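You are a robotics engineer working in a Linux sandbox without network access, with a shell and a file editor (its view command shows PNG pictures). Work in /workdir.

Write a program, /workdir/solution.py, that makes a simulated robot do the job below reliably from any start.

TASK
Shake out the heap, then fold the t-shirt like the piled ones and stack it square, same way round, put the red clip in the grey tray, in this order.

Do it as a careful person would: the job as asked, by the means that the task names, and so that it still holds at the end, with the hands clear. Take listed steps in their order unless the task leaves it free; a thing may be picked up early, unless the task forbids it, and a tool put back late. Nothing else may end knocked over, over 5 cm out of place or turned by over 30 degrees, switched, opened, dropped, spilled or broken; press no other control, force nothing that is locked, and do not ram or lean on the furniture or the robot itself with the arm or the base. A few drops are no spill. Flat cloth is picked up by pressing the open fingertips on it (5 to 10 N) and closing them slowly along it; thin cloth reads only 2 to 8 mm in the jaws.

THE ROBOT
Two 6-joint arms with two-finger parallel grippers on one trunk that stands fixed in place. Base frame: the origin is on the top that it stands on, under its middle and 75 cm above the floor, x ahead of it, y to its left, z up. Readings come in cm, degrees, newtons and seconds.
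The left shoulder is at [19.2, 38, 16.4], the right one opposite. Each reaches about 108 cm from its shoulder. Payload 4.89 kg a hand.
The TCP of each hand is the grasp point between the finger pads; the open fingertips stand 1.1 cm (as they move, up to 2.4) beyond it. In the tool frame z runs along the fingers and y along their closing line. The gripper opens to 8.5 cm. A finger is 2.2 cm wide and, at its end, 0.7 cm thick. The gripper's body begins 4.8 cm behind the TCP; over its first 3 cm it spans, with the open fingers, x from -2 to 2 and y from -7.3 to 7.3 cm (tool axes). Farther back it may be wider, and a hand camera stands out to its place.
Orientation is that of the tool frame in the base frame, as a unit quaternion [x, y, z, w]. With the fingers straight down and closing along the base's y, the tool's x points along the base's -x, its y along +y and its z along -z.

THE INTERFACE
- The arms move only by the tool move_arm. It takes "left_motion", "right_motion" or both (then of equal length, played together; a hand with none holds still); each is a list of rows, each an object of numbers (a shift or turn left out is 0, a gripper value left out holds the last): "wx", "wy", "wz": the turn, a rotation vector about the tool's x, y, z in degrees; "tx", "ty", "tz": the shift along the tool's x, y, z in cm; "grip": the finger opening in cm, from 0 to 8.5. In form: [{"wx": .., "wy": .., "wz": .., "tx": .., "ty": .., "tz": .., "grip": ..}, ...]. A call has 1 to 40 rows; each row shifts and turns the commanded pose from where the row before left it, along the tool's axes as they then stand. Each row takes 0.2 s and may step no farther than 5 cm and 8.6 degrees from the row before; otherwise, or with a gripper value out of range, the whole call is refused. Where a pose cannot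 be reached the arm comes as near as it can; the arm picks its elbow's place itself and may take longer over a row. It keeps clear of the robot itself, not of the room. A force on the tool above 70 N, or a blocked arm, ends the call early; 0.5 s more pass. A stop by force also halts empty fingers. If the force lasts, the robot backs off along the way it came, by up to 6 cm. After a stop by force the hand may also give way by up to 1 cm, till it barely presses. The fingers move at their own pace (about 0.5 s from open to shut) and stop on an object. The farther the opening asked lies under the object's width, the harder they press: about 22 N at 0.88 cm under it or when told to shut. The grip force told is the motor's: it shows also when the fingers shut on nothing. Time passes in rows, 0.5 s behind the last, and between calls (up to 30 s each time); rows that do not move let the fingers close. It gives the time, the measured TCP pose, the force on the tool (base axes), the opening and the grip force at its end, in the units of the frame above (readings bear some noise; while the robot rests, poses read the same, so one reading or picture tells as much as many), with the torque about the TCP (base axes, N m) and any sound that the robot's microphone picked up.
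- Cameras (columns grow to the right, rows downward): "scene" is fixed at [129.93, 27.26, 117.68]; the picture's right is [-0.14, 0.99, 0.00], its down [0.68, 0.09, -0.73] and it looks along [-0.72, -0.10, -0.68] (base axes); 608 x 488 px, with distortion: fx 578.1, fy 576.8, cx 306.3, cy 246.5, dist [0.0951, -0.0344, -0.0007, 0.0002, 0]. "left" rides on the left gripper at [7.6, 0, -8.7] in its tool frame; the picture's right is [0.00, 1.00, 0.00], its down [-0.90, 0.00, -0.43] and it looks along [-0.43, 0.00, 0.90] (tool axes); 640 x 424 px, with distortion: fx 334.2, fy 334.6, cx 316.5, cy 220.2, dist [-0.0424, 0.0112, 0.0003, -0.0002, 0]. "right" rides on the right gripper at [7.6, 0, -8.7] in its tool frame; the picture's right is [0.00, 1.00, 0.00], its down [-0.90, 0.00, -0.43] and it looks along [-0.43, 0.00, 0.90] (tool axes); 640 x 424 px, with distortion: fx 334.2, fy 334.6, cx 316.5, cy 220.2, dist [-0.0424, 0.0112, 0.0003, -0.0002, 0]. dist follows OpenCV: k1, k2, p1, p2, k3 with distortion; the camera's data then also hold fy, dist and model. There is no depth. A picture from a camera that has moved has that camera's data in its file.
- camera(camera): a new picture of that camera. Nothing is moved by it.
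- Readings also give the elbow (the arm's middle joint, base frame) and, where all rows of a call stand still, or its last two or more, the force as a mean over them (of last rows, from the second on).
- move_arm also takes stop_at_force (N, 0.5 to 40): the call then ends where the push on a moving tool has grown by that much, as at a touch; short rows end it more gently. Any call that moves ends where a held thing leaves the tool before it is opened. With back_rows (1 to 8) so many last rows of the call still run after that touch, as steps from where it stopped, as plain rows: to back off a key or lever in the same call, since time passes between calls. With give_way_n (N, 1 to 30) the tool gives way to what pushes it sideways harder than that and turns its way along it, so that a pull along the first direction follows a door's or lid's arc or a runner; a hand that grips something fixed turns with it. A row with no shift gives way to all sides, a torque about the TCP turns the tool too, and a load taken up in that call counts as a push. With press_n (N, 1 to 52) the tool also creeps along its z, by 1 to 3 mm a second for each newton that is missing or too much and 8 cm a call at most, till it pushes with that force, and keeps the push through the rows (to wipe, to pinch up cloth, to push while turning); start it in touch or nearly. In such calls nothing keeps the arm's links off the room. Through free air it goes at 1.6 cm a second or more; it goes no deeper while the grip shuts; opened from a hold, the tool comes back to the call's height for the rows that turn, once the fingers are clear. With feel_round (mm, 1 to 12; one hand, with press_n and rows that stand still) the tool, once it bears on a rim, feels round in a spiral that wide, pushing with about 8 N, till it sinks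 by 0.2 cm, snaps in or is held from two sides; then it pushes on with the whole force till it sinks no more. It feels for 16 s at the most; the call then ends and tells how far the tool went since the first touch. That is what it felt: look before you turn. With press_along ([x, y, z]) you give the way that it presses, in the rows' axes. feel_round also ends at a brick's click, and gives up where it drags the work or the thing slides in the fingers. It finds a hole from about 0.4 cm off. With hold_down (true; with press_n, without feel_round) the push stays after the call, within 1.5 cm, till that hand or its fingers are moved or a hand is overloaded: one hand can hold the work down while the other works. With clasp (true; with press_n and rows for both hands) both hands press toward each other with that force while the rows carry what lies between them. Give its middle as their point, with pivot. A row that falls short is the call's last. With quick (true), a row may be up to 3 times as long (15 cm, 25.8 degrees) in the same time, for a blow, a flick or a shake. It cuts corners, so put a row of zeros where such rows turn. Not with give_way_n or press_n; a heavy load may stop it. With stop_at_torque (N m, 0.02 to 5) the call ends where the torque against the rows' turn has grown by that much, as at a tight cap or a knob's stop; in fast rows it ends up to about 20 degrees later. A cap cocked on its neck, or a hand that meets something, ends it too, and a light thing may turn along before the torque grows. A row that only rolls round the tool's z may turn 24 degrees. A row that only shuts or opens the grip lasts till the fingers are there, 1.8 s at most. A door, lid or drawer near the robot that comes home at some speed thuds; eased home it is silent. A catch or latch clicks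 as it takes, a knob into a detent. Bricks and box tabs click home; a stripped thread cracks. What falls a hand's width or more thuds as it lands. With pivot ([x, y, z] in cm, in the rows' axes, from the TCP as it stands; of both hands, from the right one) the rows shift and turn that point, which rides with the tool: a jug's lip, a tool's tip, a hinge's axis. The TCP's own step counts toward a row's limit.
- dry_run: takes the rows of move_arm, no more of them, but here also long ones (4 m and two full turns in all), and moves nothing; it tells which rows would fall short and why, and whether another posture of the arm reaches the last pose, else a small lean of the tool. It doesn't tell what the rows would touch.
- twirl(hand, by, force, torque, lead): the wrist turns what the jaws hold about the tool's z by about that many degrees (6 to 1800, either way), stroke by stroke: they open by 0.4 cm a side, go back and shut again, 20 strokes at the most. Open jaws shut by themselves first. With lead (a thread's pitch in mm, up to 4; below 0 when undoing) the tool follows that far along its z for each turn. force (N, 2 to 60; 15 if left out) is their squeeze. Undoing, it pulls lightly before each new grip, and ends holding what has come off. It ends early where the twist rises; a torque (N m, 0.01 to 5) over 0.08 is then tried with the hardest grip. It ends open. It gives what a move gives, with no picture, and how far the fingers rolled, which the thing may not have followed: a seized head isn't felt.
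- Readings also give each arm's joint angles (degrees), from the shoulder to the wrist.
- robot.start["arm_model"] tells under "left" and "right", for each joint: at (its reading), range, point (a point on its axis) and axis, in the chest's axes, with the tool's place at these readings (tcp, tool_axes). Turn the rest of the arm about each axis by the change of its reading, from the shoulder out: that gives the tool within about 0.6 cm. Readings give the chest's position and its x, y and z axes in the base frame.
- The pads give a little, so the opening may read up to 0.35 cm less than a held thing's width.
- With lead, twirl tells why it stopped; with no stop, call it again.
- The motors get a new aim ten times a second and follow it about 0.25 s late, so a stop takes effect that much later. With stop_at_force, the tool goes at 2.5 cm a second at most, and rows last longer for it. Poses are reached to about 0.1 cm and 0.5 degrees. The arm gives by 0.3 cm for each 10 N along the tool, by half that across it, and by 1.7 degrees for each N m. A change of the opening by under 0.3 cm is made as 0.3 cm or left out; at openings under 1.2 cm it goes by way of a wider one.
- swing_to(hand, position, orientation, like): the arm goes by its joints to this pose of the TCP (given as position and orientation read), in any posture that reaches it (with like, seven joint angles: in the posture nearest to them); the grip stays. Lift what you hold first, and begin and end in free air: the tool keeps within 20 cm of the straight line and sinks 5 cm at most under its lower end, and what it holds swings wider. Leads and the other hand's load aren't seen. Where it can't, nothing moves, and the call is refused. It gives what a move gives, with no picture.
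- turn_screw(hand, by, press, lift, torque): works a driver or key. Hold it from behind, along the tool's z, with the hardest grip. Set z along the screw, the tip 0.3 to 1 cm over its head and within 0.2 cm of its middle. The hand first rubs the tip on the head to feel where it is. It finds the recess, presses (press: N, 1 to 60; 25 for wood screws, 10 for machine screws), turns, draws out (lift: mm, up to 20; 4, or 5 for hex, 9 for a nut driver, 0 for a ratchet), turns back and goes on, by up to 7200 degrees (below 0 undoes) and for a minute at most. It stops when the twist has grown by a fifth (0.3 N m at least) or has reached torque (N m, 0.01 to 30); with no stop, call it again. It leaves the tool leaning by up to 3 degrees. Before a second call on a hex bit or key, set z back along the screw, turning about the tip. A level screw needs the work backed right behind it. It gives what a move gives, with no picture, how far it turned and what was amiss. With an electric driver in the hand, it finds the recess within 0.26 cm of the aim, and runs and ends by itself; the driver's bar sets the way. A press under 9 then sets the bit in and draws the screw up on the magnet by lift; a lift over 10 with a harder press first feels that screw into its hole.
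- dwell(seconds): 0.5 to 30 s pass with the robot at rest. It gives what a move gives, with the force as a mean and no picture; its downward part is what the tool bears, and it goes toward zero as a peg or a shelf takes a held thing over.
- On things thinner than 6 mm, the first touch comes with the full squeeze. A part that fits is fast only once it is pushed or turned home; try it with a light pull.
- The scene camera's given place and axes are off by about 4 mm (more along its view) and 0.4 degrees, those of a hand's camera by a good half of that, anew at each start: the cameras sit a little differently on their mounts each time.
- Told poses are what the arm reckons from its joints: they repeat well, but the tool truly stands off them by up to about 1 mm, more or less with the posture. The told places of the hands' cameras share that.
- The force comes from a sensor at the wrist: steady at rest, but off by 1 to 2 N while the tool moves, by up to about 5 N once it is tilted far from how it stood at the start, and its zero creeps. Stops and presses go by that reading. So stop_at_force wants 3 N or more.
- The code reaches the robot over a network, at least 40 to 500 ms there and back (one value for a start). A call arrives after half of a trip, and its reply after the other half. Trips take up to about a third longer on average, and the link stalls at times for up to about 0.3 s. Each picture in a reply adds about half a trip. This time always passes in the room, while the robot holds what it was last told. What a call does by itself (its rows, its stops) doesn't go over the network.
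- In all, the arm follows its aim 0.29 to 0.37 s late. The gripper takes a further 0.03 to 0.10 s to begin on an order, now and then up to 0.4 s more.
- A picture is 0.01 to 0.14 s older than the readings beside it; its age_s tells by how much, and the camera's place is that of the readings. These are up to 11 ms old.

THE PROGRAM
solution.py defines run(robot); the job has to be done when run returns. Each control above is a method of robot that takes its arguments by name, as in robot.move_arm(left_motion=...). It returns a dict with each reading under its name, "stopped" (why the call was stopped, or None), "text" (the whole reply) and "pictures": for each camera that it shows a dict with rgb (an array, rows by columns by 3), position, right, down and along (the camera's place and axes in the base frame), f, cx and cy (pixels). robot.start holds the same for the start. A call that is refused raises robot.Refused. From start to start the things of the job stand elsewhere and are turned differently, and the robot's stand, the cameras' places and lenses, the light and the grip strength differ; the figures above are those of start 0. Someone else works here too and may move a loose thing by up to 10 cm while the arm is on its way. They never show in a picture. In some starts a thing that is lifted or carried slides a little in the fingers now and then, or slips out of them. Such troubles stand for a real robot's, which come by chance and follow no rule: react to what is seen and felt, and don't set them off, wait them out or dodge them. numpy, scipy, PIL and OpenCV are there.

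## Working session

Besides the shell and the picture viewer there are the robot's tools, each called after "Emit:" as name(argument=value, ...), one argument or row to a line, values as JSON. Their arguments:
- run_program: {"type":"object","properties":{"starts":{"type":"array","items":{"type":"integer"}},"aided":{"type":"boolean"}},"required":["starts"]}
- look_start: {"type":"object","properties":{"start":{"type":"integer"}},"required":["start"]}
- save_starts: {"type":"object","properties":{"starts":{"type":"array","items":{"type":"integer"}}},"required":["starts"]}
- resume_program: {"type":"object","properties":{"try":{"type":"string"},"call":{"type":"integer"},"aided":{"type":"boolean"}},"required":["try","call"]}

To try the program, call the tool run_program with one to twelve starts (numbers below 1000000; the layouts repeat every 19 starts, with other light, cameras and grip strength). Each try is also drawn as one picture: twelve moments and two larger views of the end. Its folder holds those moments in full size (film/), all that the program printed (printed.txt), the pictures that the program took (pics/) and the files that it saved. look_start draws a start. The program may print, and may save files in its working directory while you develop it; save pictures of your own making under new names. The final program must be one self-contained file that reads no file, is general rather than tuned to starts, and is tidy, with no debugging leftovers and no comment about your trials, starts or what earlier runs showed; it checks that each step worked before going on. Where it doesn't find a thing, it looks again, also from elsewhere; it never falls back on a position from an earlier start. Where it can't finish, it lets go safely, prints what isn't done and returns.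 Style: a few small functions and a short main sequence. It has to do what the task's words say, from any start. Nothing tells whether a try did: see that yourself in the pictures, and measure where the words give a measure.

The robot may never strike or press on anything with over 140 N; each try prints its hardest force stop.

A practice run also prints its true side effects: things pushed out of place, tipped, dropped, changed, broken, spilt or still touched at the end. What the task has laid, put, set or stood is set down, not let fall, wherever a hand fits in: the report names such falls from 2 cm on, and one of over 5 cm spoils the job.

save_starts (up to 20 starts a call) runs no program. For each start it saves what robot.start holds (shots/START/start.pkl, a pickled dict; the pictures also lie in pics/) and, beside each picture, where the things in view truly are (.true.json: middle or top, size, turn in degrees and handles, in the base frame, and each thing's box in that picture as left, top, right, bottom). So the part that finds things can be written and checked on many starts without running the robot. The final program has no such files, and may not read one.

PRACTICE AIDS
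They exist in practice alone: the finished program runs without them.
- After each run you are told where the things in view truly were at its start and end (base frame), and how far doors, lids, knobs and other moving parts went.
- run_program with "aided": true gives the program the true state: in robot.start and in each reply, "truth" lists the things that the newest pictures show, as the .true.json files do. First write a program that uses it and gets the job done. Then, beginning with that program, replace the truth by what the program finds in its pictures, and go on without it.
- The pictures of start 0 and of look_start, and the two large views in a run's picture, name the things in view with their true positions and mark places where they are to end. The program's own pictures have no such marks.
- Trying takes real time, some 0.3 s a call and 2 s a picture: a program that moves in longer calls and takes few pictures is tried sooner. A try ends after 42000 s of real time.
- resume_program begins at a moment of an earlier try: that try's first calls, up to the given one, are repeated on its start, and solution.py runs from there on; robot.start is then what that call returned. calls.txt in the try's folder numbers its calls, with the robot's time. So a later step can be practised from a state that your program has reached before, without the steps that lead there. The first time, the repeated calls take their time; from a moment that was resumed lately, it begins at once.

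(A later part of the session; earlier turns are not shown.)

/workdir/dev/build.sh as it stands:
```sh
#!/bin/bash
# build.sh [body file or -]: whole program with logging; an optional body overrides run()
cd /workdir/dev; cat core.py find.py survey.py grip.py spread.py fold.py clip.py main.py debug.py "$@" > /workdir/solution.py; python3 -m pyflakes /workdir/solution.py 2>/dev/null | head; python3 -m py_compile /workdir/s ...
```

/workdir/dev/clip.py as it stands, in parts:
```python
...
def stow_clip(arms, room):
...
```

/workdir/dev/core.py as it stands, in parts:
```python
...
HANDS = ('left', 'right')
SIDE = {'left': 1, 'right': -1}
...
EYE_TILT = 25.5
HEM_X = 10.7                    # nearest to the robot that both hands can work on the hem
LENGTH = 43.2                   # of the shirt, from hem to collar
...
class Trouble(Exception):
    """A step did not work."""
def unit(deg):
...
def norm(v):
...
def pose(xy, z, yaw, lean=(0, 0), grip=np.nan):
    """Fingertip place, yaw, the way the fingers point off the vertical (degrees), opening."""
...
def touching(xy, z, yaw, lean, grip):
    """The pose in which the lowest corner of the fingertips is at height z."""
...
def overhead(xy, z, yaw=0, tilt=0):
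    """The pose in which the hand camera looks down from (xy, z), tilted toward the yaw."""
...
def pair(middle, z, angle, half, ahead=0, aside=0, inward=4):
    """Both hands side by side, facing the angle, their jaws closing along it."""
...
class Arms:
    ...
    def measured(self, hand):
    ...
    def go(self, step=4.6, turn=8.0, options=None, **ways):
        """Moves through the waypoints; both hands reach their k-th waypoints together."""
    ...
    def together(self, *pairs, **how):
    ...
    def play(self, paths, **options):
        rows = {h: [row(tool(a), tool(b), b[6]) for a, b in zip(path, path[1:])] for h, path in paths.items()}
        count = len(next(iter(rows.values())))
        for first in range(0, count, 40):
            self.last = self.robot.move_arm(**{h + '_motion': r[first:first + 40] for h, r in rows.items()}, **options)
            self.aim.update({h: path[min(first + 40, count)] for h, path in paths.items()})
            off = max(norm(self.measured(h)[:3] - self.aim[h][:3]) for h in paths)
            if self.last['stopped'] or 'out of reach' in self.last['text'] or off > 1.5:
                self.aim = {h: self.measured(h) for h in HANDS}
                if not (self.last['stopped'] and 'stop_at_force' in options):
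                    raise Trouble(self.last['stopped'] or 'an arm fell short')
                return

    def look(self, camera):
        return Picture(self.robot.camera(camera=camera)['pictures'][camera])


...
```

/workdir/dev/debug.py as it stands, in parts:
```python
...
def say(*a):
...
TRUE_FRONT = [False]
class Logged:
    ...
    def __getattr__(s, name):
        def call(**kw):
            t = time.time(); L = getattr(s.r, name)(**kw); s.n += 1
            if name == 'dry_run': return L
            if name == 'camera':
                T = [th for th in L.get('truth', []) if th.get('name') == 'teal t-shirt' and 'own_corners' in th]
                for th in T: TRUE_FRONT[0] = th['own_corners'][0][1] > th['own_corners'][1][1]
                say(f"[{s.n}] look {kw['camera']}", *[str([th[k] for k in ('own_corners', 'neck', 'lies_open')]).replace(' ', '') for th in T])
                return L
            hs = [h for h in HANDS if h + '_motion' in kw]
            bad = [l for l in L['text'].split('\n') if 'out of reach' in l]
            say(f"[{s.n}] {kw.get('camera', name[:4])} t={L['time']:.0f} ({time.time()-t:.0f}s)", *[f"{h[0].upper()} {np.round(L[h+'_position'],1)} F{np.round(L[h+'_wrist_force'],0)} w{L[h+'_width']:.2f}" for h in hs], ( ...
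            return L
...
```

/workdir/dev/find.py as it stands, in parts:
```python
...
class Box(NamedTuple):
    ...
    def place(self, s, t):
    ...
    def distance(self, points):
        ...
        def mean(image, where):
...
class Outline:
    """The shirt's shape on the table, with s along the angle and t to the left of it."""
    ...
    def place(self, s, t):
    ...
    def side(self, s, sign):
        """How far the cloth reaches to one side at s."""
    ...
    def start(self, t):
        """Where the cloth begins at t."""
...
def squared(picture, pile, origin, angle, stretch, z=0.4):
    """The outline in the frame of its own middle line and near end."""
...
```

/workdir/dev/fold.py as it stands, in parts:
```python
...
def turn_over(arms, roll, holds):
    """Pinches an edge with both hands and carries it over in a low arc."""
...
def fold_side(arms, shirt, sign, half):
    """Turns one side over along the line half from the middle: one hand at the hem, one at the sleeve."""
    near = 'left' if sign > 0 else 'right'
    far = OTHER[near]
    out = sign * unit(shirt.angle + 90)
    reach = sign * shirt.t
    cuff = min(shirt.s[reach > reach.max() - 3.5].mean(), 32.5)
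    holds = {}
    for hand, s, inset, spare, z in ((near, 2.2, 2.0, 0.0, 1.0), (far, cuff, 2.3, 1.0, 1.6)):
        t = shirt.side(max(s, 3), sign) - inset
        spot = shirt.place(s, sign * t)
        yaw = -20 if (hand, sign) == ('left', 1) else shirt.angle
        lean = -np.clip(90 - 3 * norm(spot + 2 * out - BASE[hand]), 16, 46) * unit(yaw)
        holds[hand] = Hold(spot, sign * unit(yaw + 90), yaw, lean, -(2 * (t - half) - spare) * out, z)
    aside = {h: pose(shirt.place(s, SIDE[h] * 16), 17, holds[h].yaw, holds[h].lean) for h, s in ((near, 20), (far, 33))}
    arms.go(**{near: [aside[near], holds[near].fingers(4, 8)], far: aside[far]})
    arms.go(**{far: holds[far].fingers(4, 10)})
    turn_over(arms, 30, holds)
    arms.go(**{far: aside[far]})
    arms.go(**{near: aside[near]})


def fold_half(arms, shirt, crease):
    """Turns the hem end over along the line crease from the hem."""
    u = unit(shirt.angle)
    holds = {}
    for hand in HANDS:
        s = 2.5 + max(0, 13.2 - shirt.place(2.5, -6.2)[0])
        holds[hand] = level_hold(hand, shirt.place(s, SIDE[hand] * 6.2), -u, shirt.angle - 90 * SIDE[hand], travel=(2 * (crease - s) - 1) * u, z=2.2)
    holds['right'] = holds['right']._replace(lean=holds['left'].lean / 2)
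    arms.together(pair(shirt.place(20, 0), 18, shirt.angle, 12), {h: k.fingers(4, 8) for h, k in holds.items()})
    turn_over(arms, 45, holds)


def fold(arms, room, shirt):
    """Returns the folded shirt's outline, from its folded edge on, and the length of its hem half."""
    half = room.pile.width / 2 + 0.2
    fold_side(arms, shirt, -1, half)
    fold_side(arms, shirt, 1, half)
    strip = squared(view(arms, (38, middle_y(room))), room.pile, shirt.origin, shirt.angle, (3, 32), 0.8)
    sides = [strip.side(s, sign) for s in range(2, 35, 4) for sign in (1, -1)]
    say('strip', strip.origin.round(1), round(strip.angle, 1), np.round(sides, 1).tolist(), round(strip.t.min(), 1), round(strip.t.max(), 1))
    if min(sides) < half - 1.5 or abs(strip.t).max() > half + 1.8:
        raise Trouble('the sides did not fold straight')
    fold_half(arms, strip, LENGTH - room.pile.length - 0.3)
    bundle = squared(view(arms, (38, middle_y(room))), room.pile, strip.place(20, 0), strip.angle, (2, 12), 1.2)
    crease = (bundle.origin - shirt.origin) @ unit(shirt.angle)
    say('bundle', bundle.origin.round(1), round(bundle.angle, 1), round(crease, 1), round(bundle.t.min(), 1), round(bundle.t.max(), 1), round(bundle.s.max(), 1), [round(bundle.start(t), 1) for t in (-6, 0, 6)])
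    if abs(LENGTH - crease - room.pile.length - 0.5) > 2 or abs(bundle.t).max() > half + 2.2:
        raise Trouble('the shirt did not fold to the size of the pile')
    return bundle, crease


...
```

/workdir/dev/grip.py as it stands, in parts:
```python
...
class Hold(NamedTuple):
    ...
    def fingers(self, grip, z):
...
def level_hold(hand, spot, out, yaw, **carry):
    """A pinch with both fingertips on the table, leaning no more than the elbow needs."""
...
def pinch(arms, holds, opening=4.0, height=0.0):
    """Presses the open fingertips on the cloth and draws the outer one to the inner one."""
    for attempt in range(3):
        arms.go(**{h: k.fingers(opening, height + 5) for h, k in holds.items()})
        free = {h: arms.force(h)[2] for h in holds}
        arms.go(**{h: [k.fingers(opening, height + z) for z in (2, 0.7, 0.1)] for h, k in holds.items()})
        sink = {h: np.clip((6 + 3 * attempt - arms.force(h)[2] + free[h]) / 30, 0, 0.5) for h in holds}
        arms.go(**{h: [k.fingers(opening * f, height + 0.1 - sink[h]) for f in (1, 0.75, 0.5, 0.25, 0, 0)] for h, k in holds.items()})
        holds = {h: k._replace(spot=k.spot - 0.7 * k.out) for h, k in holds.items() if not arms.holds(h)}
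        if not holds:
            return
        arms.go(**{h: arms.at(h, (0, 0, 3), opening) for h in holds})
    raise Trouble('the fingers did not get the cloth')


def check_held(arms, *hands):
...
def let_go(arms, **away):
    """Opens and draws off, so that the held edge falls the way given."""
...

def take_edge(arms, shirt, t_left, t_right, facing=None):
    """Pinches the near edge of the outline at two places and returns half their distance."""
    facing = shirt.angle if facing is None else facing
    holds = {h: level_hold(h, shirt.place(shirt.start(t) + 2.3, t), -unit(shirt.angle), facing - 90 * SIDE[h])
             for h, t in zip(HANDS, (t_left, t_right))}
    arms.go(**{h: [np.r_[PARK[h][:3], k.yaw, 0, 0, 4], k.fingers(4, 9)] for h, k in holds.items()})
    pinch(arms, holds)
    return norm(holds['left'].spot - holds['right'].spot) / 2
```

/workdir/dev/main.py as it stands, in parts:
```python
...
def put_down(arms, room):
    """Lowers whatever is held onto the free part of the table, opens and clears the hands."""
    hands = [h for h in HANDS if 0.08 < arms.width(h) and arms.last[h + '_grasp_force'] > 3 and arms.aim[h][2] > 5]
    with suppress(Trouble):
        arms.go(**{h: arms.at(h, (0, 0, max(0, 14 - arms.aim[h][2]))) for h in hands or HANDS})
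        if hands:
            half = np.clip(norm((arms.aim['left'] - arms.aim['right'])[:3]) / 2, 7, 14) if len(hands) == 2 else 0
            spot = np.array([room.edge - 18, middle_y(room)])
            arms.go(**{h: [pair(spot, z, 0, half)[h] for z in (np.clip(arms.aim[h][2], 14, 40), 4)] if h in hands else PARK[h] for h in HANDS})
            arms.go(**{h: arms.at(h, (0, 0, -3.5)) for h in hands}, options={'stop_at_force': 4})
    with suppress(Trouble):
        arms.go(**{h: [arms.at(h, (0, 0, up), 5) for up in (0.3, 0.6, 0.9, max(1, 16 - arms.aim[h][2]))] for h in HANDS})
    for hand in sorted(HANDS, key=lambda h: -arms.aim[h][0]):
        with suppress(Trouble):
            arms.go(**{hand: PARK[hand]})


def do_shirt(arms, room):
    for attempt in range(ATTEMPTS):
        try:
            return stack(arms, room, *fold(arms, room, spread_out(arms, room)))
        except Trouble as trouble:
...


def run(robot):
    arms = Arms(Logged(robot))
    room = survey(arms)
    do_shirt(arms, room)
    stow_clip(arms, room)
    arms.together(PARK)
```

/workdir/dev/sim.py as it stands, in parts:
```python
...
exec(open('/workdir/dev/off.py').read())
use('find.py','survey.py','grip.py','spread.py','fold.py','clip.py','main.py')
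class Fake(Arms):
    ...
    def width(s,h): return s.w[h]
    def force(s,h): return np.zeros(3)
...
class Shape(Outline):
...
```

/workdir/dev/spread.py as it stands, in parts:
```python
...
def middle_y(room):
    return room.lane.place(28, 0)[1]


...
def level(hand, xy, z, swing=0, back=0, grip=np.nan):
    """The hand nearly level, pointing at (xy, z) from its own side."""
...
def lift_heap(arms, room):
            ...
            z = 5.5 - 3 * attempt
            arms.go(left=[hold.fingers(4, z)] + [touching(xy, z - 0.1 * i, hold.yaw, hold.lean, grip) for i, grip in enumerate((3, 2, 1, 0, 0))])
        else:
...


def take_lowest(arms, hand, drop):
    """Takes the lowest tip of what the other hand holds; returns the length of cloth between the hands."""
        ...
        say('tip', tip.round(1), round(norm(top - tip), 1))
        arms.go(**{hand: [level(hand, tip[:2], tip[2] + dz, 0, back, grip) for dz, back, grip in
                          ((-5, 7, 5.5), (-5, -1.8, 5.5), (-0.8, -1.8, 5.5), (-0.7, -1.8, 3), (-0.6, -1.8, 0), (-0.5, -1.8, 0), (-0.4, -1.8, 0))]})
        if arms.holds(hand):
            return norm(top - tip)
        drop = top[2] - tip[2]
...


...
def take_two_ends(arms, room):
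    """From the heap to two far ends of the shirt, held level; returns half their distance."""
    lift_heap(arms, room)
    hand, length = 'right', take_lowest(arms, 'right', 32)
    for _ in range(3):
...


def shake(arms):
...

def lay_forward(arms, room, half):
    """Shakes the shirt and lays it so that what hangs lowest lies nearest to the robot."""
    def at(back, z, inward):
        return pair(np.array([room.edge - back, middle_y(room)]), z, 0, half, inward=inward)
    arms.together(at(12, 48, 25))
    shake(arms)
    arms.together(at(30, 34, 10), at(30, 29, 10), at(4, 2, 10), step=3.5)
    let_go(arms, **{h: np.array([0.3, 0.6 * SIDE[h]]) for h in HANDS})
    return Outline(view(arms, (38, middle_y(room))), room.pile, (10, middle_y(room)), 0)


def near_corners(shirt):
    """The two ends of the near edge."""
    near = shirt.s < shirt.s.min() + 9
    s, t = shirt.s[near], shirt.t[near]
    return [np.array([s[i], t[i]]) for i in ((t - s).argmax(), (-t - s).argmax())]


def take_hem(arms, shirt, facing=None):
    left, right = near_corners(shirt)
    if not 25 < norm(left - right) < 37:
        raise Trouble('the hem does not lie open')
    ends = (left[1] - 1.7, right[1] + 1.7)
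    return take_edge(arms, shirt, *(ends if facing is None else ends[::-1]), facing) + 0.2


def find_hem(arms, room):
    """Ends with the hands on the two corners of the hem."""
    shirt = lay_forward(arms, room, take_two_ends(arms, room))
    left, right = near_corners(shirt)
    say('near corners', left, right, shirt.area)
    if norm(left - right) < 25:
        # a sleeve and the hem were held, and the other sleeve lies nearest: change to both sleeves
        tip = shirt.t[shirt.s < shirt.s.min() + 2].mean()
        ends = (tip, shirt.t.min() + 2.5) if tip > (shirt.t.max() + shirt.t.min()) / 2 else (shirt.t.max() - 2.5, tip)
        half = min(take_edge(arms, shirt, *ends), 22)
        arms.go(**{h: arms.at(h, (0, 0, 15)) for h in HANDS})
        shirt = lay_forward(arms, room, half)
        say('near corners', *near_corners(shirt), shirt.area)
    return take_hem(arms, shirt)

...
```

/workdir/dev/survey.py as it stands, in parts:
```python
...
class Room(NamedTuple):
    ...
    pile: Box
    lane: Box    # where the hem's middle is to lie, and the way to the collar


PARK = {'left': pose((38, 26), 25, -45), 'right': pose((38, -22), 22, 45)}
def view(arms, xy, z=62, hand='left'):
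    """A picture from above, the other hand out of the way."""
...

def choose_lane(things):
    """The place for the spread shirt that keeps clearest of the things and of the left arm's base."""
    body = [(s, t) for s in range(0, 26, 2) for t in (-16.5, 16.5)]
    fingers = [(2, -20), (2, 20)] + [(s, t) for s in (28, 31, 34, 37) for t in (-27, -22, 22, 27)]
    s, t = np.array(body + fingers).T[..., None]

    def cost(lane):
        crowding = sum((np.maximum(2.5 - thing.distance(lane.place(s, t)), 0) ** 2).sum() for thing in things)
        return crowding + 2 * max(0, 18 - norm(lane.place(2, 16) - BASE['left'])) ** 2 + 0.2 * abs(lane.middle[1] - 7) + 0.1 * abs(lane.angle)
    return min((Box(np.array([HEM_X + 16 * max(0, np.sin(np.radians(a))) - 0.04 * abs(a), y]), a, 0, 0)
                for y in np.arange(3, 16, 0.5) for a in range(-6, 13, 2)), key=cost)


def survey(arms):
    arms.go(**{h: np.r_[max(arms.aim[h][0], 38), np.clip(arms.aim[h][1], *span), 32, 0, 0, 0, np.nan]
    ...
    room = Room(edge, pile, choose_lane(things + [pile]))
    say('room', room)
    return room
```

View /workdir/view/b.png

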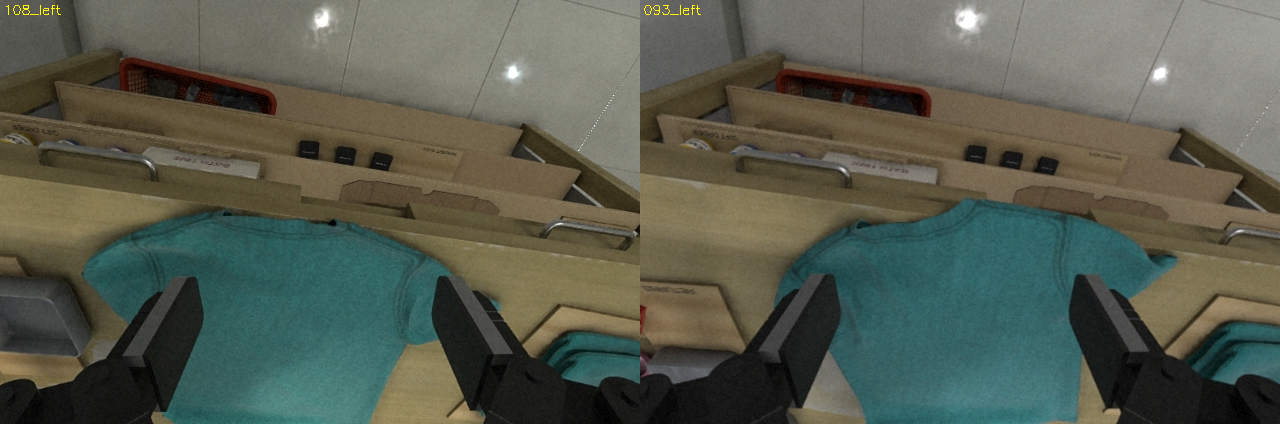

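```bash
cd /workdir/dev; python3 - <<'EOF'
import re
def sub(f, a, b):
    s = open(f).read(); assert s.count(a) == 1, (f, a, s.count(a)); open(f, 'w').write(s.replace(a, b))
def between(f, a, b, new):
    s = open(f).read(); i = s.index(a); j = s.index(b, i) if b else len(s); open(f, 'w').write(s[:i] + new + s[j:])

# motion layer: follow the robot where it did not get quite there
between('core.py', "            off = max(norm(self.measured(h)", "    def look(", '''            off = {h: norm(self.measured(h)[:3] - self.aim[h][:3]) for h in paths}
            short = 'out of reach' in self.last['text'] or max(off.values()) > 1.5
            self.aim.update({h: self.measured(h) for h in paths if self.last['stopped'] or short or off[h] > 0.3 + 0.03 * norm(self.force(h))})
            if self.last['stopped'] and 'stop_at_force' in options:
                return
            if self.last['stopped'] or short:
                raise Trouble(self.last['stopped'] or 'an arm fell short')

''')
# lane
between('survey.py', 'def choose_lane', 'def survey', '''def choose_lane(things):
    """The y of the spread shirt's middle line that keeps it, and the fingers at its rim, clearest of the things."""
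    rim = np.array([(s, t) for s in range(0, 26, 2) for t in (-16.5, 16.5)] + [(s, t) for s in (29, 32, 35) for t in (-26, -22, 22, 26)])

    def cost(y):
        return sum((np.maximum(2.5 - thing.distance(rim + (HEM_X, y)), 0) ** 2).sum() for thing in things) + 0.2 * abs(y - 9)
    return min(np.arange(6, 13, 0.5), key=cost)


''')
sub('survey.py', "    lane: Box    # where the hem's middle is to lie, and the way to the collar", "    lane: float  # y of the spread shirt's middle line")
sub('survey.py', "say('room', room)", "say('room', round(edge, 1), pile.middle.round(1), np.round(pile[1:], 1), room.lane)")
for f in ('spread.py', 'fold.py', 'main.py'):
    s = open(f).read().replace('middle_y(room)', 'room.lane'); open(f, 'w').write(s)
sub('spread.py', "def room.lane:\n    return room.lane.place(28, 0)[1]\n\n\n", "")
# pinch wants a fold of cloth
sub('grip.py', "if not arms.holds(h)}", "if not arms.holds(h) or arms.width(h) < 0.15}")
between('grip.py', 'def take_edge', None, '''def take_edge(arms, shirt, t_left, t_right, facing=None):
    """Pinches the near edge of the outline at two places and returns half their distance."""
    facing = shirt.angle if facing is None else facing
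    edge = [shirt.place(shirt.start(t), t) for t in (t_left, t_right)]
    inset = max(2.3, NEAREST - edge[1][0])
    holds = {h: level_hold(h, p + inset * unit(shirt.angle), -unit(shirt.angle), facing - 90 * SIDE[h]) for h, p in zip(HANDS, edge)}
    arms.go(**{h: [np.r_[PARK[h][:3], k.yaw, 0, 0, 4], k.fingers(4, 9)] for h, k in holds.items()})
    pinch(arms, holds)
    return norm(edge[0] - edge[1]) / 2
''')
sub('core.py', "HEM_X = 10.7                    # nearest to the robot that both hands can work on the hem", "HEM_X = 9.5                     # where the hem of the spread shirt lies\nNEAREST = 13.2                  # x of the nearest pinch in front of the camera pole")
# in-air grasp
between('spread.py', "        arms.go(**{hand: [level(hand, tip[:2], tip[2] + dz", "        if arms.holds(hand):\n            return norm", '''        arms.go(**{hand: [level(hand, tip[:2], tip[2] + dz, 0, back, grip) for dz, back, grip in
                          ((-5, 7, 5.5), (-5, -1.8, 5.5), (-1.2, -1.8, 5.5), (-0.8, -1.8, 3), (-0.4, -1.8, 0), (-0.4, -1.8, np.nan))]})
''')
sub('spread.py', "take_lowest(arms, 'right', 32)", "take_lowest(arms, 'right', 25)")
sub('spread.py', "[touching(xy, z - 0.1 * i, hold.yaw, hold.lean, grip) for i, grip in enumerate((3, 2, 1, 0, 0))])", "[touching(xy, z - dz, hold.yaw, hold.lean, grip) for dz, grip in ((0, 3), (0.4, 1.5), (0, 0))] + [touching(xy, z, hold.yaw, hold.lean, 0) * np.r_[np.ones(6), np.nan]])")
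between('spread.py', 'def lay_forward', None, '''def lay_forward(arms, room, half):
    """Shakes the shirt and lays it so that what hangs lowest lies nearest to the robot."""
    def at(x, z, ahead, inward):
        return pair(np.array([x, room.lane]), z, 0, half, ahead, inward=inward)
    arms.together(at(room.edge - 12, 48, 0, 25))
    shake(arms)
    arms.together(at(15, 43, -30, 10), at(15, 41, -30, 10), at(21, 32, -20, 10), at(room.edge - 3.5, 2, 0, 10), step=3.5)
    let_go(arms, **{h: np.array([0.2, 0.6 * SIDE[h]]) for h in HANDS})
    return view(arms, (38, room.lane))


def is_body(shirt, first, last):
    """Whether both sides run straight, a shirt's width apart, over that stretch."""
    sides = [shirt.side(s, sign) for s in range(first, last + 1, 2) for sign in (1, -1)]
    say('sides', shirt.origin.round(1), round(shirt.angle, 1), round(min(sides), 1), round(max(sides), 1), 'reach', round(shirt.t.min(), 1), round(shirt.t.max(), 1), round(shirt.s.max(), 1), round(shirt.area))
    return 14.3 < min(sides) and max(sides) < 17.3 and abs(shirt.angle) < 25


def hem_is_square(shirt):
    ends = [shirt.start(t) for t in (-13.5, -7, 0, 7, 13.5)]
    say('hem', np.round(ends, 1))
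    return np.ptp(ends) < 2 and is_body(shirt, 2, 6)


def take_hem(arms, shirt, facing=None):
    ends = (shirt.side(3, 1) - 1.7, 1.7 - shirt.side(3, -1))
    return take_edge(arms, shirt, *(ends if facing is None else ends[::-1]), facing) + 0.2


def take_sleeves(arms, shirt, tip=None):
    """Takes the two outer ends or, if a sleeve lies nearest at t = tip, that one and the end across from it."""
    left, right = shirt.t.max() - 2.5, shirt.t.min() + 2.5
    ends = (left, right) if tip is None else (tip, right) if tip > (left + right) / 2 else (left, tip)
    half = take_edge(arms, shirt, *ends)
    arms.go(**{h: arms.at(h, (0, 0, 15)) for h in HANDS})
    return min(half, 21)


def find_hem(arms, room, half):
    """From two far ends in the hands to the two corners of the hem."""
    for _ in range(4):
        picture = lay_forward(arms, room, half)
        shirt = Outline(picture, room.pile, (10, room.lane), 0)
        body = squared(picture, room.pile, shirt.origin, 0, (6, 13))
        if not is_body(body, 7, 13):
            half = take_sleeves(arms, shirt, shirt.t[shirt.s < shirt.s.min() + 2].mean())
        elif not hem_is_square(body):
            half = take_sleeves(arms, shirt)
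        else:
            return take_hem(arms, body)
    raise Trouble('the hem did not come to lie open')


def lay_by_hem(arms, room, half):
    """Shakes the shirt and draws it in over the table's edge, which smooths the sleeves and the collar."""
    def at(x, z):
        return pair(np.array([x, room.lane]), z, 0, half, inward=0)
    arms.together(at(room.edge - 14, 25), at(room.edge - 9, 53))
    shake(arms)
    arms.together(at(room.edge + 7, 44), at(room.edge + 7, 25), at(room.edge - 2, 10), at(HEM_X + 8, 6.5), at(HEM_X + 3.6, 3), at(HEM_X + 3.2, 2))
    check_held(arms)
    let_go(arms, **{h: np.array([-0.6, 0]) for h in HANDS})
    arms.go(**{h: arms.at(h, (14, 0, 6)) for h in HANDS})
    return squared(view(arms, (38, room.lane)), room.pile, (HEM_X, room.lane), 0, (3, 20))


def turn_round(arms, room, half):
    """Puts the hem down a quarter turn round, changes hands, and turns on."""
    x, y = room.edge - 17.5, room.lane
    arms.together(pair(np.array([x, y]), 22, 0, half), *(pair(np.array([x + 2, y + 8 * a / 90]), 40, a, half) for a in (0, 30, 60, 90)))
    arms.together(pair(np.array([x + 1, y + 12]), 20, 90, half), pair(np.array([x, y - 5]), 2, 90, half), step=3.5)
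    let_go(arms, **{h: np.array([0, -0.6]) for h in HANDS})
    half = take_hem(arms, squared(view(arms, (38, y)), room.pile, (x, y - 8), 90, (2, 8)), facing=-90)
    arms.together(*(pair(np.array([x + 2, y - 5 + 5 * (a + 90) / 90]), z, a, half) for a, z in ((-90, 15), (-90, 36), (-60, 40), (-30, 40), (0, 40))))
    return half


def lies_flat(shirt, room):
    return (is_body(shirt, 7, 21) and hem_is_square(shirt) and abs(shirt.angle) < 7 and min(shirt.t.max(), -shirt.t.min()) > 17.5
            and shirt.s.max() > min(41, room.edge - shirt.origin[0]))


def front_is_up(arms, room, shirt):
    y = shirt.place(40, 0)[1]
    arms.go(left=[pose((50, y + 14), 36, -90), overhead((room.edge + 17, y), 25, -170, 35)])
    picture = arms.look('left')
    say('face', TRUE_FRONT[0], shirt.origin.round(2).tolist(), round(shirt.angle, 2))
    arms.go(left=pose((46, y + 14), 28, -70))
    return TRUE_FRONT[0]


def spread_out(arms, room):
    """From the heap to a shirt that lies flat, its back up and its hem toward the robot."""
    half = find_hem(arms, room, take_two_ends(arms, room))
    for _ in range(6):
        shirt = lay_by_hem(arms, room, half)
        if not lies_flat(shirt, room):
            half = find_hem(arms, room, take_sleeves(arms, shirt))
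        elif front_is_up(arms, room, shirt):
            half = turn_round(arms, room, take_hem(arms, shirt))
        else:
            return shirt
    raise Trouble('the shirt did not come to lie flat')
''')
between('fold.py', "    cuff = min(", "    holds = {}\n    for hand, s, inset", "    cuff = np.clip(shirt.s[reach > reach.max() - 3.5].mean(), 30, 32.5)\n")
between('fold.py', "    aside = {h: pose(", "def fold_half", '''
    def over(hand, s, t, z):
        return pose(shirt.place(s, sign * t), z, holds[hand].yaw, holds[hand].lean)
    aside = {near: over(near, 20, 14, 17), far: over(far, 39, -16, 15)}
    arms.go(**{near: [aside[near], holds[near].fingers(4, 8)], far: aside[far]})
    arms.go(**{far: [over(far, 38, 12, 10), holds[far].fingers(4, 8)]})
    turn_over(arms, 30, holds)
    arms.go(**{far: [over(far, 39, 0, 10), aside[far]]})
    arms.go(**{near: aside[near]})


''')
sub('fold.py', "max(0, 13.2 - shirt.place", "max(0, NEAREST - shirt.place")
between('main.py', "    for hand in sorted(HANDS", "def do_shirt", '''    for by in ((0, 0, 0), (8, 0, 0), (0, 0, 10), (8, 0, -5)):
        for hand in sorted(HANDS, key=lambda h: -arms.aim[h][0]):
            with suppress(Trouble):
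                if norm(arms.aim[hand][:3] - PARK[hand][:3]) > 1:
                    arms.go(**{hand: [arms.at(hand, by), PARK[hand]]})


''')
between('debug.py', "                say(f\"[{s.n}] look", "                return L\n            hs", '''                s.k = getattr(s, 'k', 0) + 1
                say(f"[{s.n}] look {kw['camera']}", *[str([np.round(th['own_corners']).astype(int).tolist(), th['lies_open']]).replace(' ', '') for th in T])
''')
between('debug.py', "            say(f\"[{s.n}] {kw.get", "            return L\n        return call", '''            say(f"[{s.n}] t={L['time']:.0f}", *[f"{h[0].upper()}{','.join(f'{v:.1f}' for v in L[h+'_position'])} F{L[h+'_wrist_force'][2]:.0f} w{L[h+'_width']:.2f}" for h in hs], (L['stopped'] or '')[:90], *[b[:10] + b[55:] for b in bad])
''')
EOF
cat > t1.py <<'EOF'
exec(open('sim.py').read())
def show(name,a): print(name,[(float(g[0]),)+tuple(g[1].split()[1:]) for g in a.gaps if g[0]<2]); a.gaps=[]
pile=Box(np.array([28,-25.]),0,22,17.6,4.6)
for y,edge in ((6,50),(12.5,50),(9,45)):
    room=Room(edge,pile,y); a=Fake(**PARK); print('lane',y,edge)
    a.look=lambda c:None
    sh=Shape((9.5,y),0,32,24); squared=lambda p,pile,o,ang,st,z=0: Shape(o,ang)
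    a.aim=pair(np.array([38,y]),48,0,22,inward=25); lay_forward(a,room,22.5); show('fwd',a)
    lay_by_hem(a,room,14.3); show('hem',a)
    front_is_up.__globals__['TRUE_FRONT']=[0]; front_is_up(a,room,sh); show('face',a)
    h=take_hem(a,sh); show('take',a)
    turn_round(a,room,h); show('turn',a)
    view(a,(38,y)); take_sleeves(a,sh); show('sleeves',a)
    view(a,(38,y)); fold_side(a,sh,-1,9); show('right',a); fold_side(a,sh,1,9); show('left',a)
    view(a,(38,y)); show('view',a); fold_half(a,sh,21); show('half',a); view(a,(38,y)); show('view',a)
EOF
python3 t1.py | cut -c1-420
```

```text
lane 6 50
fwd []
hem []
face []
take []
turn []
sleeves []
right []
left []
view []
half [(1.9, '20/20', 'r.bar-pole', 'L[11,12,8,-90,0,1]', 'R[11,0,8,90,0,0]'), (1.9, '1/1', 'r.bar-pole', 'L[11,12,5,-90,0,0]', 'R[11,0,5,90,0,0]'), (1.6, '3/3', 'r.bar-foot', 'L[11,12,0,-90,0,0]', 'R[11,0,0,90,0,0]'), (1.5, '1/6', 'r.bar-foot', 'L[11,12,0,-90,0,0]', 'R[11,0,0,90,0,0]')]
view []
lane 12.5 50
fwd []
hem [(1.9, '4/5', 'r.bar-pole', 'L[11,27,6,-90,-12,30]', 'R[11,-2,6,90,0,0]')]
face []
take [(1.7, '3/3', 'r.bar-foot', 'L[11,27,1,-90,0,32]', 'R[11,-1,0,90,0,0]'), (1.6, '1/6', 'r.bar-foot', 'L[11,27,0,-90,0,32]', 'R[11,-1,0,90,0,0]')]
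turn [(-99.0, '33/33', 'right', 'unreachable', 'L[20,20,40,0,-8,18]', 'R[49,20,40,180,-4,0]')]
sleeves []
right [(1.8, '4/5', 'l.shoulder-r.cam', 'L[42,18,6,0,-16,-30]', 'R[12,11,6,0,-16,-30]')]
left []
view []
half [(-1.6, '22/22', 'l.w3-r.w3', 'L[11,19,8,-90,-1,20]', 'R[11,6,8,90,0,8]'), (0.3, '1/1', 'l.w3-r.w3', 'L[11,19,5,-90,0,16]', 'R[11,6,5,90,0,8]'), (0.3, '1/3', 'l.w3-r.w3', 'L[11,19,2,-90,0,16]', 'R[11,6,2,90,0,8]'), (0.3, '1/6', 'l.w3-r.w3', 'L[11,19,0,-90,0,16]', 'R[11,6,0,90,0,8]'), (0.3, '1/16', 'l.w3-r.w3', 'L[14,19,3,-90,-3,16]', 'R[14,6,3,90,-3,8]'), (0.7, '1/5', 'l.w3-r.w3', 'L[47,19,3,-90,-45,16]', 'R[47,
view []
lane 9 45
fwd []
hem []
face []
take []
turn [(1.5, '14/14', 'l.cam-pole', 'L[13,4,2,0,4,0]', 'R[42,4,2,180,-4,0]'), (0.5, '4/5', 'l.cam-pole', 'L[13,2,6,0,4,0]', 'R[42,2,6,180,-4,0]'), (1.1, '34/34', 'r.cam-pole', 'L[41,1,9,-180,0,0]', 'R[13,1,9,0,0,0]'), (1.1, '1/1', 'r.cam-pole', 'L[41,1,5,-180,0,0]', 'R[13,1,5,0,0,0]'), (1.1, '1/3', 'r.cam-pole', 'L[41,1,2,-180,0,0]', 'R[13,1,2,0,0,0]'), (1.1, '1/6', 'r.cam-pole', 'L[41,1,0,-180,0,0]', 'R[13,1,0,0,0,0]
sleeves []
right []
left []
view []
half [(0.9, '21/21', 'l.w3-r.w3', 'L[11,15,8,-90,-1,11]', 'R[11,3,8,90,0,4]'), (1.9, '3/3', 'r.bar-foot', 'L[11,15,0,-90,0,8]', 'R[11,3,0,90,0,4]'), (1.8, '1/6', 'r.bar-foot', 'L[11,15,0,-90,0,8]', 'R[11,3,0,90,0,4]')]
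view []
```

```bash
cd /workdir/dev; cat > ed.py <<'EOF'
def sub(f, a, b):
    s = open(f).read(); assert s.count(a) == 1, (f, a, s.count(a)); open(f, 'w').write(s.replace(a, b))
def between(f, a, b, new):
    s = open(f).read(); i = s.index(a); j = s.index(b, i) if b else len(s); open(f, 'w').write(s[:i] + new + s[j:])
EOF
python3 - <<'EOF'
from ed import *
between('spread.py', "    x, y = room.edge - 17.5", "def lies_flat", '''    x = min(30.5, room.edge - 17.3)

    def at(y, z, angle):
        return pair(np.array([x, y]), z, angle, half)
    arms.together(at(room.lane, 22, 0), at(room.lane, 37, 0), at(15, 37, 45), at(19, 35, 90))
    arms.together(at(23, 19, 90), at(8, 2, 90), step=3.5)
    let_go(arms, **{h: np.array([0, -0.6]) for h in HANDS})
    half = take_hem(arms, squared(view(arms, (38, 12)), room.pile, (x, 5), 90, (2, 8)), facing=-90)
    arms.together(at(12, 15, -90), at(13, 36, -90), at(12, 38, -45), at(room.lane, 38, 0))
    return half


''')
between('fold.py', "    holds = {}\n    for hand in HANDS:\n        s = 2.5", "    arms.together(pair(shirt.place(20, 0)", '''    s = 2.5 + max(0, NEAREST - shirt.place(2.5, -7)[0])
    holds = {h: level_hold(h, shirt.place(s, SIDE[h] * 7), -u, shirt.angle - 90 * SIDE[h], travel=(2 * (crease - s) - 1) * u, z=2.2) for h in HANDS}
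    holds['right'] = holds['right']._replace(lean=0.75 * holds['left'].lean)
''')
EOF
python3 t1.py | grep -v '\[\]' | cut -c1-330
```

```text
lane 6 50
half [(1.7, '3/3', 'r.bar-foot', 'L[11,13,0,-90,0,2]', 'R[11,-1,0,90,0,2]'), (1.6, '1/6', 'r.bar-foot', 'L[11,13,0,-90,0,2]', 'R[11,-1,0,90,0,2]')]
lane 12.5 50
hem [(1.9, '4/5', 'r.bar-pole', 'L[11,27,6,-90,-12,30]', 'R[11,-2,6,90,0,0]')]
take [(1.7, '3/3', 'r.bar-foot', 'L[11,27,1,-90,0,32]', 'R[11,-1,0,90,0,0]'), (1.6, '1/6', 'r.bar-foot', 'L[11,27,0,-90,0,32]', 'R[11,-1,0,90,0,0]')]
right [(1.8, '4/5', 'l.shoulder-r.cam', 'L[42,18,6,0,-16,-30]', 'R[12,11,6,0,-16,-30]')]
half [(1.5, '22/22', 'l.w3-r.w3', 'L[11,20,8,-90,-1,22]', 'R[11,6,8,90,0,14]')]
lane 9 45
turn [(1.5, '4/25', 'r.w2-pole', 'L[42,12,15,-180,-4,0]', 'R[14,12,15,0,4,0]')]
half [(1.7, '3/3', 'r.bar-foot', 'L[11,16,0,-90,0,10]', 'R[11,2,0,90,0,8]'), (1.6, '1/6', 'r.bar-foot', 'L[11,16,0,-90,0,10]', 'R[11,2,0,90,0,8]')]
```

```bash
cd /workdir/dev; python3 - <<'EOF'
from ed import *
between('main.py', "def run(robot)", None, '''def run(robot):
    arms = Arms(Logged(robot))
    room = survey(arms)
    try:
        do_shirt(arms, room)
    except Trouble as trouble:
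        print('Not done:', trouble)
    try:
        stow_clip(arms, room)
    except Trouble as trouble:
        print('Not done:', trouble)
    put_down(arms, room)
''')
EOF
./build.sh
```

```text
(no output)
```

Emit:
run_program(
  starts=[0,4,5,14,17,10],
  aided=true,
)

```text
start 0: the program crashed; ended at 4 s after 3 calls; force stops 0; side effects: none; picture: runs/032_start0/film.png
truly, at the start (base frame, cm): teal t-shirt middle [26.9, 10.1, 3.7], its own corners (two of the hem, then the upper outer ends) [[18.9, 10.1, 0.2], [26.3, 11.3, 0.1], [31.8, 0.7, 0.1], [21.5, 18.3, 0.1]], the middle of its top edge [35.2, 8.8, 0.5], 19% lying open; red clip middle [30.9, 50.8, 1.6], turned 156.0 degrees; grey tray top [21.2, 44.1, 1.0], turned 95.0 degrees; washcloth middle [17.0, 59.8, 2.2], its own corners [[18.1, 64.6, 0.3], [10.9, 55.8, 0.3], [20.4, 57.7, 3.9], [26.3, 66.8, 0.3]], 28% lying open; clip tray middle [21.2, 44.1, 2.0], turned 95.0 degrees; returns board middle [26.4, 44.5, 0.3], turned 95.0 degrees; folded teal t-shirt middle [31.0, -25.0, 3.7], turned 88.0 degrees; folded teal t-shirt middle [31.2, -24.0, 1.6], turned 86.0 degrees; stock board middle [31.8, -24.6, 0.3], turned 87.0 degrees
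truly, at the end (base frame, cm): teal t-shirt middle [26.9, 10.1, 3.7], its own corners (two of the hem, then the upper outer ends) [[18.9, 10.1, 0.2], [26.3, 11.3, 0.1], [31.8, 0.7, 0.1], [21.5, 18.3, 0.1]], the middle of its top edge [35.2, 8.8, 0.5], 19% lying open; red clip middle [30.9, 50.8, 1.6], turned 156.0 degrees; grey tray top [21.2, 44.1, 1.0], turned 95.0 degrees; folded teal t-shirt middle [31.0, -25.0, 3.7], turned 88.0 degrees; folded teal t-shirt middle [31.2, -24.0, 1.6], turned 86.0 degrees; stock board middle [31.8, -24.6, 0.3], turned 87.0 degrees; left drawer of the table middle [30.2, -26.0, -9.5], slid to 0.0 (shut 0.0, open 31.0)
truly, parts that move: left drawer of the table slides from 0 (shut) to 310 (open) mm: 0 at the start, 0 to 0 on the way, 0 at the end
Traceback (most recent call last):
  File "solution.py", line 919, in run
    room = survey(arms)
  File "solution.py", line 454, in survey
    picture = view(arms, (38, 32))
  File "solution.py", line 417, in view
    return arms.look(hand)
           ~~~~~~~~~^^^^^^
  File "solution.py", line 186, in look
    return Picture(self.robot.camera(camera=camera)['pictures'][camera])
                   ~~~~~~~~~~~~~~~~~^^^^^^^^^^^^^^^
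  File "solution.py", line 944, in call
    s.k = getattr(s, 'k', 0) + 1
          ~~~~~~~~~~~~~~~~~~~^~~
TypeError: unsupported operand type(s) for +: 'function' and 'int'

start 4: the program crashed; ended at 5 s after 3 calls; force stops 0; side effects: none; picture: runs/032_start4/film.png
truly, at the start (base frame, cm): teal t-shirt middle [37.8, 67.1, 3.7], its own corners (two of the hem, then the upper outer ends) [[37.3, 75.0, 0.2], [38.9, 67.8, 0.1], [28.8, 61.6, 0.1], [45.7, 73.1, 0.2]], the middle of its top edge [37.1, 58.7, 0.5], 19% lying open; red clip middle [36.5, 50.5, 1.6], turned 0.0 degrees; grey tray top [24.8, 44.6, 1.0], turned -17.0 degrees; washcloth middle [12.0, 64.8, 2.2], its own corners [[13.1, 69.6, 0.3], [5.9, 60.8, 0.3], [15.4, 62.7, 3.9], [21.3, 71.8, 0.3]], 28% lying open; clip tray middle [24.8, 44.6, 2.0], turned -17.0 degrees; returns board middle [27.0, 47.2, 0.3], turned 101.0 degrees; folded teal t-shirt middle [26.3, -20.9, 3.7], turned 103.0 degrees; folded teal t-shirt middle [26.1, -20.7, 1.6], turned 101.0 degrees; stock board middle [26.9, -20.3, 0.3], turned 102.0 degrees
truly, at the end (base frame, cm): teal t-shirt middle [37.8, 67.1, 3.7], its own corners (two of the hem, then the upper outer ends) [[37.3, 75.0, 0.2], [38.9, 67.8, 0.1], [28.8, 61.6, 0.1], [45.7, 73.1, 0.2]], the middle of its top edge [37.1, 58.7, 0.5], 19% lying open; red clip middle [36.5, 50.5, 1.6], turned 0.0 degrees; grey tray top [24.8, 44.6, 1.0], turned -17.0 degrees; folded teal t-shirt middle [26.3, -20.9, 3.7], turned 103.0 degrees; folded teal t-shirt middle [26.1, -20.7, 1.6], turned 101.0 degrees; stock board middle [26.9, -20.3, 0.3], turned 102.0 degrees; left drawer of the table middle [25.2, -21.0, -9.5], slid to 0.0 (shut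 0.0, open 31.0)
truly, parts that move: left drawer of the table slides from 0 (shut) to 310 (open) mm: 0 at the start, 0 to 0 on the way, 0 at the end
Traceback (most recent call last):
  File "solution.py", line 919, in run
    room = survey(arms)
  File "solution.py", line 454, in survey
    picture = view(arms, (38, 32))
  File "solution.py", line 417, in view
    return arms.look(hand)
           ~~~~~~~~~^^^^^^
  File "solution.py", line 186, in look
    return Picture(self.robot.camera(camera=camera)['pictures'][camera])
                   ~~~~~~~~~~~~~~~~~^^^^^^^^^^^^^^^
  File "solution.py", line 944, in call
    s.k = getattr(s, 'k', 0) + 1
          ~~~~~~~~~~~~~~~~~~~^~~
TypeError: unsupported operand type(s) for +: 'function' and 'int'

start 5: the program crashed; ended at 4 s after 3 calls; force stops 0; side effects: none; picture: runs/032_start5/film.png
truly, at the start (base frame, cm): teal t-shirt middle [26.9, 10.1, 3.7], its own corners (two of the hem, then the upper outer ends) [[18.9, 10.1, 0.2], [26.3, 11.3, 0.1], [31.8, 0.7, 0.1], [21.5, 18.3, 0.1]], the middle of its top edge [35.2, 8.8, 0.5], 19% lying open; red clip middle [34.6, 49.0, 1.6], turned 120.0 degrees; grey tray top [34.0, 38.6, 1.0], turned 4.0 degrees; clip tray middle [34.0, 38.6, 2.0], turned 4.0 degrees; returns board middle [29.6, 43.5, 0.3], turned 97.0 degrees; washcloth middle [17.0, 59.8, 2.2], its own corners [[18.1, 64.6, 0.3], [10.9, 55.8, 0.3], [20.4, 57.7, 3.9], [26.3, 66.8, 0.3]], 28% lying open; folded teal t-shirt middle [28.8, -29.5, 3.7], turned 86.0 degrees; folded teal t-shirt middle [28.9, -28.3, 1.6], turned 84.0 degrees; stock board middle [29.5, -29.1, 0.3], turned 85.0 degrees
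truly, at the end (base frame, cm): teal t-shirt middle [26.9, 10.1, 3.7], its own corners (two of the hem, then the upper outer ends) [[18.9, 10.1, 0.2], [26.3, 11.3, 0.1], [31.8, 0.7, 0.1], [21.5, 18.3, 0.1]], the middle of its top edge [35.2, 8.8, 0.5], 19% lying open; red clip middle [34.6, 49.0, 1.6], turned 120.0 degrees; grey tray top [34.0, 38.6, 1.0], turned 4.0 degrees; folded teal t-shirt middle [28.8, -29.5, 3.7], turned 86.0 degrees; folded teal t-shirt middle [28.9, -28.3, 1.6], turned 84.0 degrees; stock board middle [29.5, -29.1, 0.3], turned 85.0 degrees; left drawer of the table middle [30.2, -26.0, -9.5], slid to 0.0 (shut 0.0, open 31.0)
truly, parts that move: left drawer of the table slides from 0 (shut) to 310 (open) mm: 0 at the start, 0 to 0 on the way, 0 at the end
Traceback (most recent call last):
  File "solution.py", line 919, in run
    room = survey(arms)
  File "solution.py", line 454, in survey
    picture = view(arms, (38, 32))
  File "solution.py", line 417, in view
    return arms.look(hand)
           ~~~~~~~~~^^^^^^
  File "solution.py", line 186, in look
    return Picture(self.robot.camera(camera=camera)['pictures'][camera])
                   ~~~~~~~~~~~~~~~~~^^^^^^^^^^^^^^^
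  File "solution.py", line 944, in call
    s.k = getattr(s, 'k', 0) + 1
          ~~~~~~~~~~~~~~~~~~~^~~
TypeError: unsupported operand type(s) for +: 'function' and 'int'

start 14: the program crashed; ended at 5 s after 3 calls; force stops 0; side effects: none; picture: runs/032_start14/film.png
truly, at the start (base frame, cm): teal t-shirt middle [26.9, 20.1, 3.7], its own corners (two of the hem, then the upper outer ends) [[18.9, 20.1, 0.2], [26.3, 21.3, 0.1], [31.8, 10.7, 0.1], [21.5, 28.3, 0.1]], the middle of its top edge [35.2, 18.8, 0.5], 19% lying open; red clip middle [39.2, 52.7, 1.6], turned 142.0 degrees; grey tray top [25.5, 53.9, 1.0], turned 90.0 degrees; washcloth middle [17.0, 69.8, 2.2], its own corners [[18.1, 74.6, 0.3], [10.9, 65.8, 0.3], [20.4, 67.7, 3.9], [26.3, 76.8, 0.3]], 28% lying open; clip tray middle [25.5, 53.9, 2.0], turned 90.0 degrees; folded teal t-shirt middle [27.7, -15.3, 3.7], turned 64.0 degrees; folded teal t-shirt middle [28.3, -15.1, 1.6], turned 62.0 degrees; returns board middle [30.7, 53.9, 0.3], turned 90.0 degrees; stock board middle [28.6, -15.2, 0.3], turned 63.0 degrees
truly, at the end (base frame, cm): teal t-shirt middle [26.9, 20.1, 3.7], its own corners (two of the hem, then the upper outer ends) [[18.9, 20.1, 0.2], [26.3, 21.3, 0.1], [31.8, 10.7, 0.1], [21.5, 28.3, 0.1]], the middle of its top edge [35.2, 18.8, 0.5], 19% lying open; red clip middle [39.2, 52.7, 1.6], turned 142.0 degrees; grey tray top [25.5, 53.9, 1.0], turned 90.0 degrees; folded teal t-shirt middle [27.7, -15.3, 3.7], turned 64.0 degrees; folded teal t-shirt middle [28.3, -15.1, 1.6], turned 62.0 degrees; stock board middle [28.6, -15.2, 0.3], turned 63.0 degrees
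Traceback (most recent call last):
  File "solution.py", line 919, in run
    room = survey(arms)
  File "solution.py", line 454, in survey
    picture = view(arms, (38, 32))
  File "solution.py", line 417, in view
    return arms.look(hand)
           ~~~~~~~~~^^^^^^
  File "solution.py", line 186, in look
    return Picture(self.robot.camera(camera=camera)['pictures'][camera])
                   ~~~~~~~~~~~~~~~~~^^^^^^^^^^^^^^^
  File "solution.py", line 944, in call
    s.k = getattr(s, 'k', 0) + 1
          ~~~~~~~~~~~~~~~~~~~^~~
TypeError: unsupported operand type(s) for +: 'function' and 'int'

start 17: the program crashed; ended at 4 s after 3 calls; force stops 0; side effects: none; picture: runs/032_start17/film.png
truly, at the start (base frame, cm): teal t-shirt middle [26.1, 19.9, 3.7], its own corners (two of the hem, then the upper outer ends) [[34.1, 19.9, 0.2], [26.7, 18.7, 0.1], [21.2, 29.3, 0.1], [31.5, 11.7, 0.1]], the middle of its top edge [17.8, 21.2, 0.5], 19% lying open; red clip middle [40.5, 61.8, 1.5], turned -3.0 degrees; grey tray top [30.4, 51.3, 1.0], turned 136.0 degrees; clip tray middle [30.4, 51.3, 2.0], turned 136.0 degrees; folded teal t-shirt middle [29.0, -17.1, 3.7], turned 62.0 degrees; returns board middle [32.6, 55.4, 0.3], turned 89.0 degrees; folded teal t-shirt middle [29.7, -16.9, 1.6], turned 59.0 degrees; stock board middle [29.9, -17.0, 0.3], turned 61.0 degrees; left drawer of the table middle [30.2, -16.0, -9.5], slid to 0.0 (shut 0.0, open 31.0)
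truly, at the end (base frame, cm): teal t-shirt middle [26.1, 19.9, 3.7], its own corners (two of the hem, then the upper outer ends) [[34.1, 19.9, 0.2], [26.7, 18.7, 0.1], [21.2, 29.3, 0.1], [31.5, 11.7, 0.1]], the middle of its top edge [17.8, 21.2, 0.5], 19% lying open; red clip middle [40.5, 61.8, 1.5], turned -3.0 degrees; grey tray top [30.4, 51.3, 1.0], turned 136.0 degrees; folded teal t-shirt middle [29.0, -17.1, 3.7], turned 62.0 degrees; folded teal t-shirt middle [29.7, -16.9, 1.6], turned 59.0 degrees; stock board middle [29.9, -17.0, 0.3], turned 61.0 degrees; left drawer of the table middle [30.2, -16.0, -9.5], slid to 0.0 (shut 0.0, open 31.0)
truly, parts that move: left drawer of the table slides from 0 (shut) to 310 (open) mm: 0 at the start, 0 to 0 on the way, 0 at the end
Traceback (most recent call last):
  File "solution.py", line 919, in run
    room = survey(arms)
  File "solution.py", line 454, in survey
    picture = view(arms, (38, 32))
  File "solution.py", line 417, in view
    return arms.look(hand)
           ~~~~~~~~~^^^^^^
  File "solution.py", line 186, in look
    return Picture(self.robot.camera(camera=camera)['pictures'][camera])
                   ~~~~~~~~~~~~~~~~~^^^^^^^^^^^^^^^
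  File "solution.py", line 944, in call
    s.k = getattr(s, 'k', 0) + 1
          ~~~~~~~~~~~~~~~~~~~^~~
TypeError: unsupported operand type(s) for +: 'function' and 'int'

start 10: the program crashed; ended at 4 s after 3 calls; force stops 0; side effects: none; picture: runs/032_start10/film.png
truly, at the start (base frame, cm): teal t-shirt middle [26.9, 10.1, 3.7], its own corners (two of the hem, then the upper outer ends) [[18.9, 10.1, 0.2], [26.3, 11.3, 0.1], [31.8, 0.7, 0.1], [21.5, 18.3, 0.1]], the middle of its top edge [35.2, 8.8, 0.5], 19% lying open; red clip middle [33.1, 50.9, 1.6], turned 79.0 degrees; grey tray top [32.9, 39.8, 1.0], turned -22.0 degrees; returns board middle [29.6, 45.3, 0.3], turned 89.0 degrees; washcloth middle [17.0, 59.8, 2.2], its own corners [[18.1, 64.6, 0.3], [10.9, 55.8, 0.3], [20.4, 57.7, 3.9], [26.3, 66.8, 0.3]], 28% lying open; clip tray middle [32.9, 39.8, 2.0], turned -22.0 degrees
truly, at the end (base frame, cm): teal t-shirt middle [26.9, 10.1, 3.7], its own corners (two of the hem, then the upper outer ends) [[18.9, 10.1, 0.2], [26.3, 11.3, 0.1], [31.8, 0.7, 0.1], [21.5, 18.3, 0.1]], the middle of its top edge [35.2, 8.8, 0.5], 19% lying open; red clip middle [33.1, 50.9, 1.6], turned 79.0 degrees; grey tray top [32.9, 39.8, 1.0], turned -22.0 degrees; folded teal t-shirt middle [27.6, -30.4, 3.7], turned 95.0 degrees; folded teal t-shirt middle [27.4, -29.9, 1.6], turned 93.0 degrees; stock board middle [28.3, -29.9, 0.3], turned 94.0 degrees; left drawer of the table middle [30.2, -26.0, -9.5], slid to 0.0 (shut 0.0, open 31.0)
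truly, parts that move: left drawer of the table slides from 0 (shut) to 310 (open) mm: 0 at the start, 0 to 0 on the way, 0 at the end
Traceback (most recent call last):
  File "solution.py", line 919, in run
    room = survey(arms)
  File "solution.py", line 454, in survey
    picture = view(arms, (38, 32))
  File "solution.py", line 417, in view
    return arms.look(hand)
           ~~~~~~~~~^^^^^^
  File "solution.py", line 186, in look
    return Picture(self.robot.camera(camera=camera)['pictures'][camera])
                   ~~~~~~~~~~~~~~~~~^^^^^^^^^^^^^^^
  File "solution.py", line 944, in call
    s.k = getattr(s, 'k', 0) + 1
          ~~~~~~~~~~~~~~~~~~~^~~
TypeError: unsupported operand type(s) for +: 'function' and 'int'
```

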